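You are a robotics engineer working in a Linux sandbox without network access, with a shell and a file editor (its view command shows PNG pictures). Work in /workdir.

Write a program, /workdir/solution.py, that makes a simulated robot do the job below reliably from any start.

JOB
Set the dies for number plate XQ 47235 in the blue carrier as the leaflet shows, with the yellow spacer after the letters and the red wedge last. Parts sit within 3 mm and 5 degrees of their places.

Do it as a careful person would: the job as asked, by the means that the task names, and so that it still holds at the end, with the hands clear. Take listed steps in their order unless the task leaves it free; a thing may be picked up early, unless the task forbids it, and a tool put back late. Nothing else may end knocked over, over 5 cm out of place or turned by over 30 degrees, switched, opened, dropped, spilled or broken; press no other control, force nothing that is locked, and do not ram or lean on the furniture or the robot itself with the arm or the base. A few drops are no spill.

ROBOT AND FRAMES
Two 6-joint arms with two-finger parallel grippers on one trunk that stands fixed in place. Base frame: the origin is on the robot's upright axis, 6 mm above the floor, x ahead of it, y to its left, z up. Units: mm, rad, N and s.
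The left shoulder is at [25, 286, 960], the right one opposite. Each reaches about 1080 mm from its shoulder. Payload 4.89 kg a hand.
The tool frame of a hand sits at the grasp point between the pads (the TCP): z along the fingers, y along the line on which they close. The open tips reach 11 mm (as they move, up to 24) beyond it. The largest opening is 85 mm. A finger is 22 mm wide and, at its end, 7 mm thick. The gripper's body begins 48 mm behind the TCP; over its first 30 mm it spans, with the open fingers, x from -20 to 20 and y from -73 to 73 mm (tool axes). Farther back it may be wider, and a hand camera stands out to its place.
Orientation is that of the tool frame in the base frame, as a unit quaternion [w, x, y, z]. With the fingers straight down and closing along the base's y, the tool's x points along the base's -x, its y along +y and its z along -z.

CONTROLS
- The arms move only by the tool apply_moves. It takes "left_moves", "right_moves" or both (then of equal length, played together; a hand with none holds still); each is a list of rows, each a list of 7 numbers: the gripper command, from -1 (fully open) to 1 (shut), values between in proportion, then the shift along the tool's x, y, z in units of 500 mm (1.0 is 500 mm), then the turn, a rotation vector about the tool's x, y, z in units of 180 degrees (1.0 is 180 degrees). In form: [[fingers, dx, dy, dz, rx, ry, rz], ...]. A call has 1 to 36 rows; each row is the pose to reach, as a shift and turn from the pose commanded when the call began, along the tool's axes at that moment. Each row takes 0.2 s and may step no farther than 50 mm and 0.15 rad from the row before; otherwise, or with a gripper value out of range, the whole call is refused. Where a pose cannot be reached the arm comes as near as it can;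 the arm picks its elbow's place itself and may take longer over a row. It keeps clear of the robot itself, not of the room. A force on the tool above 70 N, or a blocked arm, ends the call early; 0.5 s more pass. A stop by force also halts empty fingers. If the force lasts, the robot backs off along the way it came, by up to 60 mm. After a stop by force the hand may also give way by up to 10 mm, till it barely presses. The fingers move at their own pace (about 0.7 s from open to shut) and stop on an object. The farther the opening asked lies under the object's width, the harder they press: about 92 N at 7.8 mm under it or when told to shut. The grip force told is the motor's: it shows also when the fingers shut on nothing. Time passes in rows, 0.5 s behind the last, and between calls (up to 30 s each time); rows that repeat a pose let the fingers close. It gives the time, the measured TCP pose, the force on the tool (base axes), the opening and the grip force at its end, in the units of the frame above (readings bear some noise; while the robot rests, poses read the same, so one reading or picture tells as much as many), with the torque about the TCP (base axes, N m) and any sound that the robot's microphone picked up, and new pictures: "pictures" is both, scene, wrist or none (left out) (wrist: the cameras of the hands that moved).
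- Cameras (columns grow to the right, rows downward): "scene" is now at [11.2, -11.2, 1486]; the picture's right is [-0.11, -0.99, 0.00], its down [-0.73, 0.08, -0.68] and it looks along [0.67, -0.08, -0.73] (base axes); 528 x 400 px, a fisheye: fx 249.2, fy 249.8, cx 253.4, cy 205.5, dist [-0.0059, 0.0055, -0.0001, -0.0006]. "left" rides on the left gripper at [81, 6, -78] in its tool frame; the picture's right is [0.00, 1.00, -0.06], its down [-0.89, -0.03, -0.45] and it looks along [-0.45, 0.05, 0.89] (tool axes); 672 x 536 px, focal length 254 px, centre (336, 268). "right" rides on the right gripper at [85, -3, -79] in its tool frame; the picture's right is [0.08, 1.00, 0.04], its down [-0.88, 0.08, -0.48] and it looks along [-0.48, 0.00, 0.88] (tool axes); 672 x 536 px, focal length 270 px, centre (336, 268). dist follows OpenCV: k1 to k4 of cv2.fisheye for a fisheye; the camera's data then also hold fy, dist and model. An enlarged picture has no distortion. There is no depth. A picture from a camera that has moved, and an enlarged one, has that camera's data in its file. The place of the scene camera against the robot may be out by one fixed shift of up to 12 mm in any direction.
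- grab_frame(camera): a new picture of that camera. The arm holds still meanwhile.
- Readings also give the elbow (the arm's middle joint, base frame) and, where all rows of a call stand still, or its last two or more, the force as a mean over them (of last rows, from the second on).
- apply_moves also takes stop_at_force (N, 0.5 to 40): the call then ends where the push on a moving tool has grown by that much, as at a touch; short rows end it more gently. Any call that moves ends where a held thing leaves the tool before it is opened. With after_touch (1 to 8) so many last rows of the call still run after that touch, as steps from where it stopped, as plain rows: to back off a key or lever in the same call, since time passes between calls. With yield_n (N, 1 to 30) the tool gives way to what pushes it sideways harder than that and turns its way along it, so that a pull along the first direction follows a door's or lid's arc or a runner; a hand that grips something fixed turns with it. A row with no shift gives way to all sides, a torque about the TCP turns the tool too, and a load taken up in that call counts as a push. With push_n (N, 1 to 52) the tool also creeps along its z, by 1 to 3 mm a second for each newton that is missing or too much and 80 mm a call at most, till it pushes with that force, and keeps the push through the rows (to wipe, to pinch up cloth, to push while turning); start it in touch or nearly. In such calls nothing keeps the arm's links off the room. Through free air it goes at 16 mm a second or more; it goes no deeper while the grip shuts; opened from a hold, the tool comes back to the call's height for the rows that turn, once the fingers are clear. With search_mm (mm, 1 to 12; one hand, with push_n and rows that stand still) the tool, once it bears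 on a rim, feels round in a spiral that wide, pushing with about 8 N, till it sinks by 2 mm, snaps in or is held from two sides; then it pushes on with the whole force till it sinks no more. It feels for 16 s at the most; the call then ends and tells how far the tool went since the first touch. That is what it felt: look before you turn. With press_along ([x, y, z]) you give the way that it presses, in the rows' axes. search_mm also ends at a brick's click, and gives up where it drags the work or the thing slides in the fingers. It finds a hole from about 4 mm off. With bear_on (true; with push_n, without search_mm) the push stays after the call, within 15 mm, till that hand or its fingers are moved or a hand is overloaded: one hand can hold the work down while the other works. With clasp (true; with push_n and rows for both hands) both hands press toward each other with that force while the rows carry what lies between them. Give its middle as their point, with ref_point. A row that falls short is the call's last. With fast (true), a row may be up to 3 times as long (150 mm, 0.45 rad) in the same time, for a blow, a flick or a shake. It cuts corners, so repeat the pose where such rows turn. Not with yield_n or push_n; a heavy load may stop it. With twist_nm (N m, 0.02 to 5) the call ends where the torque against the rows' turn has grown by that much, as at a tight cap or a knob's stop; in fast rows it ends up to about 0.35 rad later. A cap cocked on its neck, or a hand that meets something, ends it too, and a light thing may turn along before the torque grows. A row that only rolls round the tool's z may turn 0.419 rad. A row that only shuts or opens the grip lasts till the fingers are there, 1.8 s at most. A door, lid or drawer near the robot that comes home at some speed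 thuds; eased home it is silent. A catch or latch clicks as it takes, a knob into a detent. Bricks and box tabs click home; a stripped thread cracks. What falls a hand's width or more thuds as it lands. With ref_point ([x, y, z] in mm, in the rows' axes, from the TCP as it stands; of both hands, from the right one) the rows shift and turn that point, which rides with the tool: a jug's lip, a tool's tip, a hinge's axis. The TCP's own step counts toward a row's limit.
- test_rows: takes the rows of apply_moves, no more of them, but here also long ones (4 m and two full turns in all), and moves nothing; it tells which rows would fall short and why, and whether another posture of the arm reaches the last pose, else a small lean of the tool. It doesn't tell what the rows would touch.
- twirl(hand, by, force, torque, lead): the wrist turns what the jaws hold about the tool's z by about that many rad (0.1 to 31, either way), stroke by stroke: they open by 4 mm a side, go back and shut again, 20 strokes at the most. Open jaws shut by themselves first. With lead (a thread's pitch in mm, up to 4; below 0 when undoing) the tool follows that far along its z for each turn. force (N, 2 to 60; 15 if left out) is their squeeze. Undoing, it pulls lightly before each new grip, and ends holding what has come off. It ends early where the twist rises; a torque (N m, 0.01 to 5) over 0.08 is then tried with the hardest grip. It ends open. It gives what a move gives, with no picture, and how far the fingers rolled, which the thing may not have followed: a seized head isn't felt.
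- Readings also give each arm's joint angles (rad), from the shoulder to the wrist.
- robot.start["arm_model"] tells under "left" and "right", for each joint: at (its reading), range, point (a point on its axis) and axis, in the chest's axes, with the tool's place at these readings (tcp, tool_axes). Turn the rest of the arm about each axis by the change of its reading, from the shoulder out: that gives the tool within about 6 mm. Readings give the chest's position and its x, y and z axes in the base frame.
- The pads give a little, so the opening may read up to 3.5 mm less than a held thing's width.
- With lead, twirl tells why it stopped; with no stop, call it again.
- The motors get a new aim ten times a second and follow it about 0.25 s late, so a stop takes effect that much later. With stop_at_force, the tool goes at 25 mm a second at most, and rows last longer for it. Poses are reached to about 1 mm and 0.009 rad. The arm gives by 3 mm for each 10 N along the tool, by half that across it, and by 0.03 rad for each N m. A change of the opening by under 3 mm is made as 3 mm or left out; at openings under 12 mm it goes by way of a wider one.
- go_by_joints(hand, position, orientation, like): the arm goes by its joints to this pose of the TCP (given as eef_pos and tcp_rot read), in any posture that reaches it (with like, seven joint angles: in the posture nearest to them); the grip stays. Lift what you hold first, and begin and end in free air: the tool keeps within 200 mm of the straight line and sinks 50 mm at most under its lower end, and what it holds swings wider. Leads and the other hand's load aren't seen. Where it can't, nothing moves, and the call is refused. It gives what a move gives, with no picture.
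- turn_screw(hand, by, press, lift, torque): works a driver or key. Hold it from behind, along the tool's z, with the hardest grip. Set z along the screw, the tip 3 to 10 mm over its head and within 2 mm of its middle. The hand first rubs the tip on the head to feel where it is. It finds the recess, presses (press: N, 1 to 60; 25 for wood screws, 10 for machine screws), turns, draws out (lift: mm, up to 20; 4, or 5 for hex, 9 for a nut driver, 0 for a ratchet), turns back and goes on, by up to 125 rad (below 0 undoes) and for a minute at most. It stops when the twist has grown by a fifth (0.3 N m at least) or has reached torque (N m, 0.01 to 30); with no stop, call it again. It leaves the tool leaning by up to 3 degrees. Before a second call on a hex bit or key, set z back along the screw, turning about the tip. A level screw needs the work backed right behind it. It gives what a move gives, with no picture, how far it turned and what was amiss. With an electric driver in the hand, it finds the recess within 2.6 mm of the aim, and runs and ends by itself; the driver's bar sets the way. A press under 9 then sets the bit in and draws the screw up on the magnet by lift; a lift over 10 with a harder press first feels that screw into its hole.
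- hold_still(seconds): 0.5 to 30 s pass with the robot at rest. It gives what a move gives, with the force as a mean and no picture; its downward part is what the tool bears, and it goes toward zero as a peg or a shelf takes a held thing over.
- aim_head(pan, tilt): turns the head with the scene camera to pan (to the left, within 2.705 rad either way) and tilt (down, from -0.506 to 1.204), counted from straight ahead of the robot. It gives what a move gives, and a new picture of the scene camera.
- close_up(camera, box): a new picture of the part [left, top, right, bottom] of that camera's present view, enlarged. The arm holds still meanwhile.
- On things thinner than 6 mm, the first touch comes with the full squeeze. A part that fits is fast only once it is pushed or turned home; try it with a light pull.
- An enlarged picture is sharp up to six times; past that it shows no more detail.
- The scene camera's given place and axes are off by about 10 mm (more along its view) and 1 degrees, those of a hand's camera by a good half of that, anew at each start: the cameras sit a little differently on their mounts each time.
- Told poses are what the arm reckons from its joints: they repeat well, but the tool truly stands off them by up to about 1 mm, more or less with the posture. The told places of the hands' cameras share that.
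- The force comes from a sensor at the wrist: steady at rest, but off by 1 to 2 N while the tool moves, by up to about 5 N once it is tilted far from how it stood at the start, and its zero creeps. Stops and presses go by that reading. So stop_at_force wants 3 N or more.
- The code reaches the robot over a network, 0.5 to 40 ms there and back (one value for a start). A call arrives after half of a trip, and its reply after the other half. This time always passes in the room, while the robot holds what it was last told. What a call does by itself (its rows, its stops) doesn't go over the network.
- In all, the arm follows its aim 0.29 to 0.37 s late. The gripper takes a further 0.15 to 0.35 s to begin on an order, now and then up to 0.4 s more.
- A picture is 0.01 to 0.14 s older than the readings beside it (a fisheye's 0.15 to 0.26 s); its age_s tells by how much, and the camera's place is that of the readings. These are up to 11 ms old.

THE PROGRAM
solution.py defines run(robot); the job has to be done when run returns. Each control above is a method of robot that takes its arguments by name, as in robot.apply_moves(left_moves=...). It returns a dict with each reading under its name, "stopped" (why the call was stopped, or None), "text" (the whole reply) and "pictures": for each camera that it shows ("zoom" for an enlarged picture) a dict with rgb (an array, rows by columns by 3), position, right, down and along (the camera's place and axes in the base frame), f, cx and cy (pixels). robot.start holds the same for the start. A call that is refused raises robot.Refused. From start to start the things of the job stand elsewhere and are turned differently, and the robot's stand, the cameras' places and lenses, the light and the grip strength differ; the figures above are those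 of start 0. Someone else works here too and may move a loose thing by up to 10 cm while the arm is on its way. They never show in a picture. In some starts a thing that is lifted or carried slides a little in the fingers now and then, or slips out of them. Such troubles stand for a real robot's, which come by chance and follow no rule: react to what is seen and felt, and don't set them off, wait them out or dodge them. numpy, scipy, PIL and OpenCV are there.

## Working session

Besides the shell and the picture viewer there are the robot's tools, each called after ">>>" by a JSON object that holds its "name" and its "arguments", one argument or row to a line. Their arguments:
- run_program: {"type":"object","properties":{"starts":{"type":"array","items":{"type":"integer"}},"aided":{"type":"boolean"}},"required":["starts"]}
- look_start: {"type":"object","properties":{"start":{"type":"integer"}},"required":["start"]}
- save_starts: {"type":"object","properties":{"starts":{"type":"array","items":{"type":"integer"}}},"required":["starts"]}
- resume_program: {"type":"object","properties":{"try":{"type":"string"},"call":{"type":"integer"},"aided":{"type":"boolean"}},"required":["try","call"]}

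Start 0 reads:
time: 0.0
left_eef_pos: [538.3, 156.8, 1060.7]
left_tcp_rot: [0.0, 0.0, 1.0, 0.0]
left_force: [0.0, 0.0, 0.0]
left_moment: [0.0, 0.0, 0.0]
left_gripper_width: 85.2
left_finger_force: 0.1
left_joint angles: [0.255, 0.106, 0.0, 1.67, 1.777, 1.571, 0.255]
left_elbow: [102.0, 402.1, 1382.9]
right_eef_pos: [568.5, -329.1, 1077.1]
right_tcp_rot: [0.001, -0.001, 1.0, 0.0]
right_force: [0.0, 0.0, 0.0]
right_moment: [0.0, 0.0, 0.0]
right_gripper_width: 85.2
right_finger_force: 0.0
right_joint angles: [-0.086, 0.03, 0.0, 1.71, 1.74, 1.571, -0.087]
right_elbow: [73.1, -414.1, 1385.1]
chest position: [0.0, -0.0, 960.2]
chest axes: [[1.0, -0.0001, 0.0], [0.0001, 1.0, 0.0], [0.0, 0.0, 1.0]]
head pan, tilt: [-0.115, 0.824]
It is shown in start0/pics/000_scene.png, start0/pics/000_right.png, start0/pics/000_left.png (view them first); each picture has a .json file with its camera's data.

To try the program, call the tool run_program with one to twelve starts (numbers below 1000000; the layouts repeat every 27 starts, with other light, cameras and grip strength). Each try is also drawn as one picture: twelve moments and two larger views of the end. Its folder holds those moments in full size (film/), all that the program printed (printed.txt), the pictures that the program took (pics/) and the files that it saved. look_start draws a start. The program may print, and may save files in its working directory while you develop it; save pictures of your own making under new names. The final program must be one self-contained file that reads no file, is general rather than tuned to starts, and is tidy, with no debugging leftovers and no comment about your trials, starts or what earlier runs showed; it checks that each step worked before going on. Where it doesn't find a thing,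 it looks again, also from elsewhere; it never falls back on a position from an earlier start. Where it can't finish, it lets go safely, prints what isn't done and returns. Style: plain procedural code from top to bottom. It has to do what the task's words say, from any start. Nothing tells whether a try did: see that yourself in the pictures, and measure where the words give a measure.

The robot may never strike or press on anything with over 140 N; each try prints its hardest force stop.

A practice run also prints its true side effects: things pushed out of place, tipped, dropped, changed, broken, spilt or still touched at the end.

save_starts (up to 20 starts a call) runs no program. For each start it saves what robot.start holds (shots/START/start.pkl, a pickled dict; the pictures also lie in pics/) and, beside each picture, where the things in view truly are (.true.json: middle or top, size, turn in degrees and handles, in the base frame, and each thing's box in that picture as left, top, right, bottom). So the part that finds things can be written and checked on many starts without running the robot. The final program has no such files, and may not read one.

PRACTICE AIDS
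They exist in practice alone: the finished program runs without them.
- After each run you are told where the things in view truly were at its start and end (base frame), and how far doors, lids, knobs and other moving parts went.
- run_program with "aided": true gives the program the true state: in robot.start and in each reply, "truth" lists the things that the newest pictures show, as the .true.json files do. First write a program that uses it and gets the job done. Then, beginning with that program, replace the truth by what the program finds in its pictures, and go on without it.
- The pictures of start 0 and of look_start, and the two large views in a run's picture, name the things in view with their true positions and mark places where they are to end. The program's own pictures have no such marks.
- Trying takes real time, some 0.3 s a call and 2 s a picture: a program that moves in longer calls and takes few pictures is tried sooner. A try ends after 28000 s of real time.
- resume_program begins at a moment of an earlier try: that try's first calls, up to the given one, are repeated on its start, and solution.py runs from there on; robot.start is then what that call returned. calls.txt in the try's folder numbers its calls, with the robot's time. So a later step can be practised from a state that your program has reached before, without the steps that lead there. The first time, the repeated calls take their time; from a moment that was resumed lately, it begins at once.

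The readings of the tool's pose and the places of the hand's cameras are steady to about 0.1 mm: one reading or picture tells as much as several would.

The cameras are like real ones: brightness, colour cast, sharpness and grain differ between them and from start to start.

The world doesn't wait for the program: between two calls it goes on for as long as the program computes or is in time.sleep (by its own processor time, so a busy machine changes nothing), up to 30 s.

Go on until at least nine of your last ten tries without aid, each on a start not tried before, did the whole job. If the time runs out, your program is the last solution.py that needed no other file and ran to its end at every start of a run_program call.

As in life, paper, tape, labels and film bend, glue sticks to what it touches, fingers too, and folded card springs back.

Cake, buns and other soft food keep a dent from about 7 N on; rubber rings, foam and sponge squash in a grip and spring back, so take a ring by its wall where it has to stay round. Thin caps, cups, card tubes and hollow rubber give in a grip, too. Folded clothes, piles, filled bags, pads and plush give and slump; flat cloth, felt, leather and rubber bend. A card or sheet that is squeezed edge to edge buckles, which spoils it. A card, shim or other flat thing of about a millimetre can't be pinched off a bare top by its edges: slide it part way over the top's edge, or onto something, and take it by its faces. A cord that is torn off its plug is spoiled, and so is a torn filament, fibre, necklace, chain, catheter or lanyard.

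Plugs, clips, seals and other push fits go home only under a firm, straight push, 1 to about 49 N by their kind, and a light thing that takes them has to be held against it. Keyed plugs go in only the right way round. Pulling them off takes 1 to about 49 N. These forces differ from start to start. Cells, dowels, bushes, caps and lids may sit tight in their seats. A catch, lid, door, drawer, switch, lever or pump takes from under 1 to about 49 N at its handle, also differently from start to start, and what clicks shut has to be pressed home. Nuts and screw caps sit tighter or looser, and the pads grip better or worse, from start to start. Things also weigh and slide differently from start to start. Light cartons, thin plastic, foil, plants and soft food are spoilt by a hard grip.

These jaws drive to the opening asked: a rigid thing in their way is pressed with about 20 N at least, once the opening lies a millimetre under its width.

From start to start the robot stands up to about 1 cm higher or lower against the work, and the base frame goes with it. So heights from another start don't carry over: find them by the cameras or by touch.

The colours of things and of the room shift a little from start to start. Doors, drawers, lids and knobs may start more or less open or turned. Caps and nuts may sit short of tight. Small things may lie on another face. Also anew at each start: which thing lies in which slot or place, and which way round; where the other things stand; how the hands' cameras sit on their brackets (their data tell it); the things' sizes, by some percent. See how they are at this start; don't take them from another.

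```bash
cd /workdir; ls -laR . | head -50; cat start0/pics/*.json
```

```text
.:
total 16
drwxr-xr-x  4 agent agent 4096 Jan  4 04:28 .
drwxr-xr-x 22 root  root  4096 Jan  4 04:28 ..
drwxr-xr-x  2 agent agent 4096 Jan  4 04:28 pics
drwxr-xr-x  3 agent agent 4096 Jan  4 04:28 start0

./pics:
total 8
drwxr-xr-x 2 agent agent 4096 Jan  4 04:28 .
drwxr-xr-x 4 agent agent 4096 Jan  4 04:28 ..

./start0:
total 12
drwxr-xr-x 3 agent agent 4096 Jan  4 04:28 .
drwxr-xr-x 4 agent agent 4096 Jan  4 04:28 ..
drwxr-xr-x 2 agent agent 4096 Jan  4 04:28 pics

./start0/pics:
total 1376
drwxr-xr-x 2 agent agent   4096 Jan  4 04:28 .
drwxr-xr-x 3 agent agent   4096 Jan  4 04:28 ..
-rw-r--r-- 1 agent agent    195 Jan  1  1970 000_left.json
-rw-r--r-- 1 agent agent 589742 Jan  1  1970 000_left.png
-rw-r--r-- 1 agent agent    197 Jan  1  1970 000_right.json
-rw-r--r-- 1 agent agent 451767 Jan  1  1970 000_right.png
-rw-r--r-- 1 agent agent    273 Jan  1  1970 000_scene.json
-rw-r--r-- 1 agent agent 341275 Jan  1  1970 000_scene.png
{"position": [457.4, 164.0, 1138.8], "right": [0.003, 0.9982, 0.0602], "down": [0.8931, -0.0297, 0.4488], "along": [0.4498, 0.0525, -0.8916], "f": 254.1, "cx": 336.0, "cy": 268.0, "age_s": 0.042}{"position": [483.3, -331.9, 1156.1], "right": [-0.077, 0.9963, -0.0389], "down": [0.8749, 0.0862, 0.4766], "along": [0.4781, 0.0027, -0.8783], "f": 269.7, "cx": 336.0, "cy": 268.0, "age_s": 0.018}{"position": [11.2, -11.2, 1486.0], "right": [-0.1143, -0.9934, 0.0], "down": [-0.7292, 0.0839, -0.6791], "along": [0.6747, -0.0776, -0.734], "f": 249.2, "cx": 253.4, "cy": 205.5, "fy": 249.8, "dist": [-0.0059, 0.0055, -0.0001, -0.0006], "model": "fisheye", "age_s": 0.242}
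```

View /workdir/start0/pics/000_scene.png

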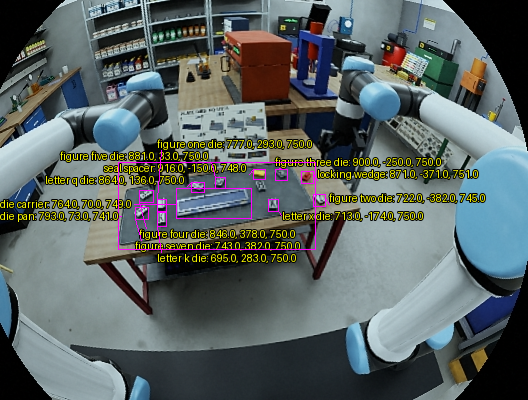

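View /workdir/start0/pics/000_right.png

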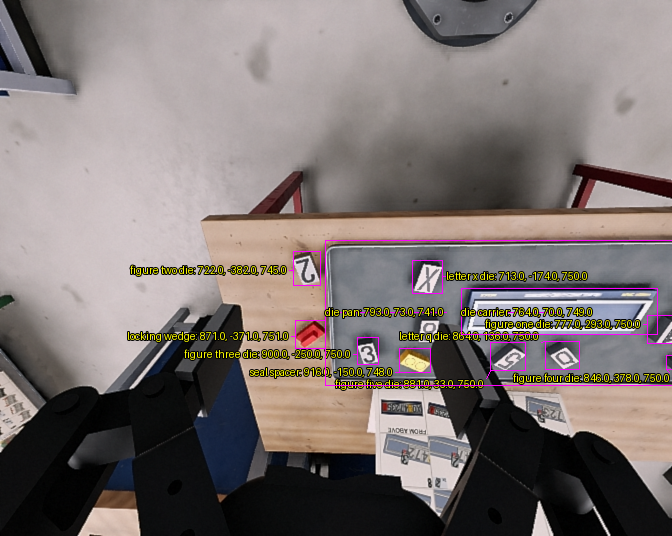

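View /workdir/start0/pics/000_left.png

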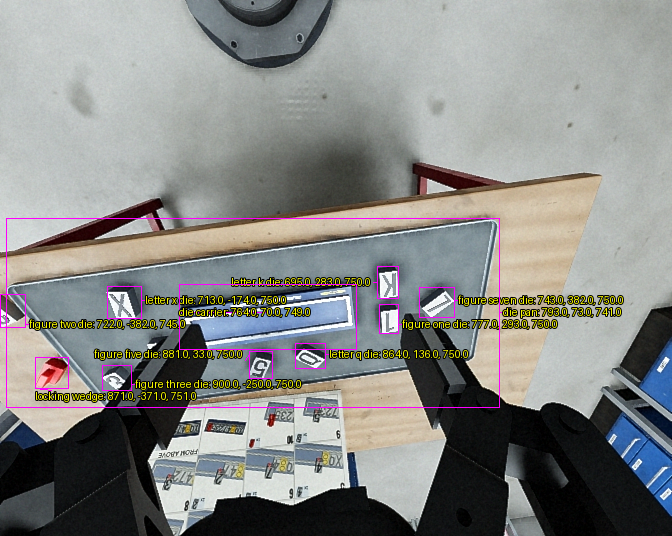

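>>> {"name": "save_starts", "arguments": {
  "starts": [0,1,2,3,4,5,6,7,8,9,10,11,12,13,14,15,16,17,18,19]
}}

```text
shots/0: start.pkl, pics/000_scene.true.json, pics/000_right.true.json, pics/000_left.true.json
shots/1: start.pkl, pics/000_scene.true.json, pics/000_right.true.json, pics/000_left.true.json
shots/2: start.pkl, pics/000_scene.true.json, pics/000_right.true.json, pics/000_left.true.json
shots/3: start.pkl, pics/000_scene.true.json, pics/000_right.true.json, pics/000_left.true.json
shots/4: start.pkl, pics/000_scene.true.json, pics/000_right.true.json, pics/000_left.true.json
shots/5: start.pkl, pics/000_scene.true.json, pics/000_right.true.json, pics/000_left.true.json
shots/6: start.pkl, pics/000_scene.true.json, pics/000_right.true.json, pics/000_left.true.json
shots/7: start.pkl, pics/000_scene.true.json, pics/000_right.true.json, pics/000_left.true.json
shots/8: start.pkl, pics/000_scene.true.json, pics/000_right.true.json, pics/000_left.true.json
shots/9: start.pkl, pics/000_scene.true.json, pics/000_right.true.json, pics/000_left.true.json
shots/10: start.pkl, pics/000_scene.true.json, pics/000_right.true.json, pics/000_left.true.json
shots/11: start.pkl, pics/000_scene.true.json, pics/000_right.true.json, pics/000_left.true.json
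shots/12: start.pkl, pics/000_scene.true.json, pics/000_right.true.json, pics/000_left.true.json
shots/13: start.pkl, pics/000_scene.true.json, pics/000_right.true.json, pics/000_left.true.json
shots/14: start.pkl, pics/000_scene.true.json, pics/000_right.true.json, pics/000_left.true.json
shots/15: start.pkl, pics/000_scene.true.json, pics/000_right.true.json, pics/000_left.true.json
shots/16: start.pkl, pics/000_scene.true.json, pics/000_right.true.json, pics/000_left.true.json
shots/17: start.pkl, pics/000_scene.true.json, pics/000_right.true.json, pics/000_left.true.json
shots/18: start.pkl, pics/000_scene.true.json, pics/000_right.true.json, pics/000_left.true.json
shots/19: start.pkl, pics/000_scene.true.json, pics/000_right.true.json, pics/000_left.true.json
```

```bash
cd /workdir; cat > solution.py <<'EOF'
import numpy as np
from PIL import Image
def run(robot):
    s = robot.start
    for k,v in s.items():
        if k not in ('pictures',): print(k, v)
    for k,p in s['pictures'].items():
        print(k, {a:b for a,b in p.items() if a!='rgb'})
    r = robot.close_up(camera='scene', box=[170,95,275,175])
    print(r['text'])
    r = robot.close_up(camera='scene', box=[175,100,225,138])
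    r = robot.close_up(camera='scene', box=[220,100,270,138])
    r = robot.close_up(camera='scene', box=[175,130,225,168])
    r = robot.close_up(camera='scene', box=[220,130,270,168])
    r = robot.close_up(camera='scene', box=[170,170,260,235])
    r = robot.close_up(camera='left', box=[170,260,370,400])
    print(r['text'])
    print({a:b for a,b in r['pictures']['zoom'].items() if a!='rgb'}, r['pictures']['zoom']['rgb'].shape)
EOF
nproc; free -g; python3 -c "import cv2,scipy,numpy;print(cv2.__version__,scipy.__version__,numpy.__version__)"; pip list 2>/dev/null
```

```text
2
               total        used        free      shared  buff/cache   available
Mem:               3           0           3           0           0           3
Swap:              0           0           0
4.12.0 1.16.1 2.3.5
```

>>> {"name": "run_program", "arguments": {
  "starts": [0],
  "aided": true
}}

```text
start 0: the program ran to its end; ended at 0 s after 7 calls; force stops 0; side effects: none; picture: runs/002_start0/film.png
truly, at the start (base frame, mm): letter x die middle [713.0, -174.0, 750.0], turned -95.0 degrees; letter q die middle [864.0, 136.0, 750.0], turned 142.0 degrees; seal spacer middle [916.0, -150.0, 748.0], turned 158.0 degrees; figure four die middle [846.0, 378.0, 750.0], turned -141.0 degrees; figure seven die middle [743.0, 382.0, 750.0], turned 44.0 degrees; figure two die middle [722.0, -382.0, 745.0], turned -68.0 degrees; figure three die middle [900.0, -250.0, 750.0], turned 111.0 degrees; figure five die middle [881.0, 33.0, 750.0], turned -114.0 degrees; locking wedge middle [871.0, -371.0, 751.0], turned -131.0 degrees; letter k die middle [695.0, 283.0, 750.0], turned -83.0 degrees; die carrier middle [764.0, 70.0, 749.0], turned -83.0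 degrees; figure one die middle [777.0, 293.0, 750.0], turned -83.0 degrees; die pan middle [793.0, 73.0, 741.0], turned -83.0 degrees
truly, at the end (base frame, mm): letter x die middle [713.0, -174.0, 750.0], turned -95.0 degrees; letter q die middle [864.0, 136.0, 750.0], turned 142.0 degrees; seal spacer middle [916.0, -150.0, 748.0], turned 158.0 degrees; figure four die middle [846.0, 378.0, 750.0], turned -141.0 degrees; figure seven die middle [743.0, 382.0, 750.0], turned 44.0 degrees; figure two die middle [722.0, -382.0, 745.0], turned -68.0 degrees; figure three die middle [900.0, -250.0, 750.0], turned 111.0 degrees; figure five die middle [881.0, 33.0, 750.0], turned -114.0 degrees; locking wedge middle [871.0, -371.0, 751.0], turned -131.0 degrees; letter k die middle [695.0, 283.0, 750.0], turned -83.0 degrees; die carrier middle [764.0, 70.0, 749.0], turned -83.0 degrees; figure one die middle [777.0, 293.0, 750.0], turned -83.0 degrees; die pan middle [793.0, 73.0, 741.0], turned -83.0 degrees
5806, 1.95477], [0.0, 0.0], [0.03491, 2.86234], [-1.15192, 4.76475], [-2.96706, 2.96706], [-3.05433, 3.05433]], 'point': [[60.0, 420.0, 0.0], [25.2, 286.5, 0.0], [25.2, 286.5, 0.0], [102.0, 401.8, 422.6], [473.4, 305.0, 342.7], [441.3, 182.1, 342.7], [538.1, 156.9, 242.7]], 'axis': [[0.0, 0.0, -1.0], [0.2522, 0.9677, 0.0], [0.0, 0.0, 0.0], [0.2522, 0.9677, 0.0], [-0.2522, -0.9677, 0.0], [0.9677, -0.2522, 0.0004], [-0.0004, 0.0001, 1.0]], 'slides': [False, False, False, False, False, False, False], 'tcp': [538.2, 156.9, 100.7], 'tool_axes': [[-1.0, 0.0001, -0.0004], [0.0001, 1.0, -0.0001], [0.0004, -0.0001, -1.0]]}, 'right': {'at': [-0.08552, 0.02897, 0.0, 1.7106, 1.74027, 1.57027, -0.08657], 'range': [[-2.96706, 2.96706], [-1.65806, 1.95477], [0.0, 0.0], [0.03491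, 2.86234], [-1.15192, 4.76475], [-2.96706, 2.96706], [-3.05433, 3.05433]], 'point': [[60.0, -420.0, 0.0], [71.8, -282.5, 0.0], [71.8, -282.5, 0.0], [72.8, -414.1, 424.8], [457.9, -447.1, 359.0], [468.7, -320.6, 359.0], [568.4, -329.1, 259.1]], 'axis': [[0.0, 0.0, 1.0], [0.0855, 0.9963, 0.0], [0.0, 0.0, 0.0], [0.0855, 0.9963, 0.0], [-0.0855, -0.9963, 0.0], [-0.9963, 0.0855, -0.0008], [0.0009, 0.0005, -1.0]], 'slides': [False, False, False, False, False, False, False], 'tcp': [568.6, -329.0, 117.0], 'tool_axes': [[-1.0, -0.001, -0.0009], [-0.001, 1.0, 0.0005], [0.0009, 0.0005, -1.0]]}}
scene {'position': array([  11.2,  -11.2, 1486. ]), 'right': array([-0.1143, -0.9934,  0.    ]), 'down': array([-0.7292,  0.0839, -0.6791]), 'along': array([ 0.6747, -0.0776, -0.734 ]), 'f': 249.2, 'cx': 253.4, 'cy': 205.5, 'fy': 249.8, 'dist': array([-0.0059,  0.0055, -0.0001, -0.0006]), 'model': 'fisheye', 'age_s': 0.242}
right {'position': array([ 483.3, -331.9, 1156.1]), 'right': array([-0.077 ,  0.9963, -0.0389]), 'down': array([0.8749, 0.0862, 0.4766]), 'along': array([ 0.4781,  0.0027, -0.8783]), 'f': 269.7, 'cx': 336.0, 'cy': 268.0, 'age_s': 0.018}
left {'position': array([ 457.4,  164. , 1138.8]), 'right': array([0.003 , 0.9982, 0.0602]), 'down': array([ 0.8931, -0.0297,  0.4488]), 'along': array([ 0.4498,  0.0525, -0.8916]), 'f': 254.1, 'cx': 336.0, 'cy': 268.0, 'age_s': 0.042}
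4.53 times; it has an f, cx and cy of its own
3.36 times; it has an f, cx and cy of its own
{'position': array([ 457.4,  164. , 1138.9]), 'right': array([0.0029, 0.9982, 0.0599]), 'down': array([ 0.893 , -0.0295,  0.4491]), 'along': array([ 0.4501,  0.0522, -0.8915]), 'f': 853.7, 'cx': 557.8, 'cy': 59.7, 'age_s': 0.029} (536, 672, 3)
```

```bash
cd /workdir; cat shots/0/pics/000_scene.true.json; echo; cat shots/1/pics/000_scene.true.json
```

```text
{"time_s": 0.0, "things": [{"name": "letter x die", "centre": [713.0, -174.0, 750.0], "size": [31.0, 53.0, 21.0], "yaw": -95.0, "tilt": 0, "foot_top_z": [739.0, 760.0], "box": [268, 199, 278, 211]}, {"name": "letter q die", "centre": [864.0, 136.0, 750.0], "size": [31.0, 53.0, 21.0], "yaw": 142.0, "tilt": 0, "foot_top_z": [739.0, 760.0], "box": [191, 182, 204, 192]}, {"name": "seal spacer", "centre": [916.0, -150.0, 748.0], "size": [31.0, 53.0, 18.0], "yaw": 158.0, "tilt": 0, "foot_top_z": [739.0, 757.0], "box": [253, 169, 265, 179]}, {"name": "figure four die", "centre": [846.0, 378.0, 750.0], "size": [31.0, 53.0, 21.0], "yaw": -141.0, "tilt": 0, "foot_top_z": [739.0, 760.0], "box": [139, 190, 153, 202]}, {"name": "figure seven die", "centre": [743.0, 382.0, 750.0], "size": [31.0, 53.0, 21.0], "yaw": 44.0, "tilt": 0, "foot_top_z": [739.0, 760.0], "box": [135, 207, 148, 219]}, {"name": "figure two die", "centre": [722.0, -382.0, 745.0], "size": [31.0, 53.0, 21.0], "yaw": -68.0, "tilt": 0, "foot_top_z": [734.0, 755.0], "box": [313, 194, 325, 206]}, {"name": "figure three die", "centre": [900.0, -250.0, 750.0], "size": [31.0, 53.0, 21.0], "yaw": 111.0, "tilt": 0, "foot_top_z": [739.0, 760.0], "box": [275, 169, 287, 180]}, {"name": "figure five die", "centre": [881.0, 33.0, 750.0], "size": [31.0, 53.0, 21.0], "yaw": -114.0, "tilt":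 0, "foot_top_z": [739.0, 760.0], "box": [215, 177, 225, 188]}, {"name": "locking wedge", "centre": [871.0, -371.0, 751.0], "size": [31.0, 53.0, 34.0], "yaw": -131.0, "tilt": 0, "foot_top_z": [734.0, 768.0], "box": [301, 171, 313, 183]}, {"name": "letter k die", "centre": [695.0, 283.0, 750.0], "size": [31.0, 53.0, 21.0], "yaw": -83.0, "tilt": 0, "foot_top_z": [739.0, 760.0], "box": [157, 212, 166, 226]}, {"name": "die carrier", "centre": [764.0, 70.0, 749.0], "size": [309.0, 98.0, 20.0], "yaw": -83.0, "tilt": 0, "foot_top_z": [739.0, 759.0], "box": [176, 188, 251, 218]}, {"name": "figure one die", "centre": [777.0, 293.0, 750.0], "size": [31.0, 53.0, 21.0], "yaw": -83.0, "tilt": 0, "foot_top_z": [739.0, 760.0], "box": [157, 199, 166, 211]}, {"name": "die pan", "centre": [793.0, 73.0, 741.0], "size": [821.0, 332.0, 13.0], "yaw": -83.0, "tilt": 0, "foot_top_z": [734.0, 747.0], "box": [118, 162, 315, 249]}]}
{"time_s": 0.0, "things": [{"name": "letter x die", "centre": [794.0, -22.0, 747.0], "size": [31.0, 53.0, 21.0], "yaw": -2.0, "tilt": 0, "foot_top_z": [736.0, 757.0], "box": [225, 214, 237, 224]}, {"name": "letter q die", "centre": [901.0, 136.0, 747.0], "size": [31.0, 53.0, 21.0], "yaw": -56.0, "tilt": 0, "foot_top_z": [736.0, 757.0], "box": [191, 204, 203, 214]}, {"name": "seal spacer", "centre": [1005.0, 30.0, 745.0], "size": [31.0, 53.0, 18.0], "yaw": 163.0, "tilt": 0, "foot_top_z": [736.0, 754.0]}, {"name": "figure four die", "centre": [755.0, -475.0, 747.0], "size": [31.0, 53.0, 21.0], "yaw": 30.0, "tilt": 0, "foot_top_z": [736.0, 757.0], "box": [322, 205, 334, 215]}, {"name": "figure seven die", "centre": [972.0, -414.0, 747.0], "size": [31.0, 53.0, 21.0], "yaw": -112.0, "tilt": 0, "foot_top_z": [736.0, 757.0], "box": [299, 180, 305, 189]}, {"name": "figure two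 die", "centre": [876.0, -505.0, 747.0], "size": [31.0, 53.0, 21.0], "yaw": 75.0, "tilt": 0, "foot_top_z": [736.0, 757.0], "box": [320, 188, 328, 198]}, {"name": "figure three die", "centre": [948.0, -272.0, 747.0], "size": [31.0, 53.0, 21.0], "yaw": 11.0, "tilt": 0, "foot_top_z": [736.0, 757.0], "box": [272, 187, 283, 195]}, {"name": "figure five die", "centre": [1029.0, 120.0, 747.0], "size": [31.0, 53.0, 21.0], "yaw": 10.0, "tilt": 0, "foot_top_z": [736.0, 757.0]}, {"name": "locking wedge", "centre": [914.0, -607.0, 749.0], "size": [31.0, 53.0, 34.0], "yaw": -91.0, "tilt": 0, "foot_top_z": [732.0, 766.0], "box": [333, 182, 343, 192]}, {"name": "letter k die", "centre": [854.0, 68.0, 747.0], "size": [31.0, 53.0, 21.0], "yaw": -96.0, "tilt": 0, "foot_top_z": [736.0, 757.0], "box": [207, 207, 215, 219]}, {"name": "figure one die", "centre": [937.0, 59.0, 747.0], "size": [31.0, 53.0, 21.0], "yaw": -96.0, "tilt": 0, "foot_top_z": [736.0, 757.0], "box": [209, 196, 215, 206]}, {"name": "die carrier", "centre": [875.0, -153.0, 746.0], "size": [308.0, 98.0, 20.0], "yaw": -96.0, "tilt": 0, "foot_top_z": [736.0, 756.0], "box": [224, 195, 290, 214]}, {"name": "die pan", "centre": [905.0, -156.0, 738.0], "size": [812.0, 334.0, 12.0], "yaw": -96.0, "tilt": 0, "foot_top_z": [732.0, 744.0], "box": [170, 176, 345, 232]}]}
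```

```bash
cd /workdir; ls -R runs/002_start0; head -c 2500 runs/002_start0/printed.txt; cat runs/002_start0/calls.txt
```

```text
runs/002_start0:
calls.txt
film
film.png
pics
printed.txt
solution.py

runs/002_start0/film:
00_0s.png
01_0s.png
02_0s.png
03_0s.png
04_0s.png
05_0s.png
06_0s.png
07_0s.png
08_0s.png
09_0s.png
10_0s.png
11_0s.png

runs/002_start0/pics:
000_left.json
000_left.png
000_right.json
000_right.png
000_scene.json
000_scene.png
001_zoom.json
001_zoom.png
002_zoom.json
002_zoom.png
003_zoom.json
003_zoom.png
004_zoom.json
004_zoom.png
005_zoom.json
005_zoom.png
006_zoom.json
006_zoom.png
007_zoom.json
007_zoom.png
stopped None
text time: 0.0
left_eef_pos: [538.3, 156.8, 1060.7]
left_tcp_rot: [0.0, 0.0, 1.0, 0.0]
left_force: [0.0, 0.0, 0.0]
left_moment: [0.0, 0.0, 0.0]
left_gripper_width: 85.2
left_finger_force: 0.1
left_joint angles: [0.255, 0.106, 0.0, 1.67, 1.777, 1.571, 0.255]
left_elbow: [102.0, 402.1, 1382.9]
right_eef_pos: [568.5, -329.1, 1077.1]
right_tcp_rot: [0.001, -0.001, 1.0, 0.0]
right_force: [0.0, 0.0, 0.0]
right_moment: [0.0, 0.0, 0.0]
right_gripper_width: 85.2
right_finger_force: 0.0
right_joint angles: [-0.086, 0.03, 0.0, 1.71, 1.74, 1.571, -0.087]
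right_elbow: [73.1, -414.1, 1385.1]
chest position: [0.0, -0.0, 960.2]
chest axes: [[1.0, -0.0001, 0.0], [0.0001, 1.0, 0.0], [0.0, 0.0, 1.0]]
head pan, tilt: [-0.115, 0.824]
time 0.0
left_eef_pos [538.3, 156.8, 1060.7]
left_tcp_rot [0.0, 0.0, 1.0, 0.0]
left_force [0.0, 0.0, 0.0]
left_moment [0.0, 0.0, 0.0]
left_gripper_width 85.2
left_finger_force 0.1
left_joint angles [0.255, 0.106, 0.0, 1.67, 1.777, 1.571, 0.255]
left_elbow [102.0, 402.1, 1382.9]
right_eef_pos [568.5, -329.1, 1077.1]
right_tcp_rot [0.001, -0.001, 1.0, 0.0]
right_force [0.0, 0.0, 0.0]
right_moment [0.0, 0.0, 0.0]
right_gripper_width 85.2
right_finger_force 0.0
right_joint angles [-0.086, 0.03, 0.0, 1.71, 1.74, 1.571, -0.087]
right_elbow [73.1, -414.1, 1385.1]
chest position [0.0, -0.0, 960.2]
chest axes [[1.0, -0.0001, 0.0], [0.0001, 1.0, 0.0], [0.0, 0.0, 1.0]]
head pan, tilt [-0.115, 0.824]
truth [{'name': 'letter x die', 'centre': [713.0, -174.0, 750.0], 'size': [31.0, 53.0, 21.0], 'yaw': -95.0, 'tilt': 0, 'foot_top_z': [739.0, 760.0]}, {'name': 'letter q die', 'centre': [864.0, 136.0, 750.0], 'size': [31.0, 53.0, 21.0], 'yaw': 142.0, 'tilt': 0, 'foot_top_z': [739.0, 760.0]}, {'name': 'seal spacer', 'centre': [916.0, -150.0, 748.0], 'size': [31.0, 53.0, 18.0], 'yaw': 158.0, 'tilt': 0, 'foot_top_z': [739.0, 757.0]}, {'name': 'figure four die', 'centre': [846.0, 378.0, 750.0], 'size': [31.0, 53.0, 21.0], 'yaw': -141.0, 'tilt': 0, 'foot_top_z': [739.0, 760.0]}, {'name': 'figure seven die', 'centre': [743.0, 382.0, 750.0], 'size': [31.0, 53.0, 21.0], 'yaw': 44.0, 'tilt': 0, 'foot_top_z': [739.0, 760.0]}, {'name': 'figure two die', 'centre': [722.0, -382.0, 745.0], 'size': [31.0, 53.0, 21.0], 'yaw': -68.0, 'tilt': 0, 'foot_top_z': [734.0, 755.0]}, {'name': 'figure three die', 'centre': [900.0, -250.0, 750.0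], 'size': [31.0, 53.0, 21.0], 'yaw': 111.0, 'tilt': 0, 'foot_top_z': [739.0, 760.0]}, {'name': 'figure five die', 'centre': [881.0, 33.1 0.1 s close_up
2 0.1 s close_up
3 0.1 s close_up
4 0.2 s close_up
5 0.2 s close_up
6 0.3 s close_up
7 0.3 s close_up
```

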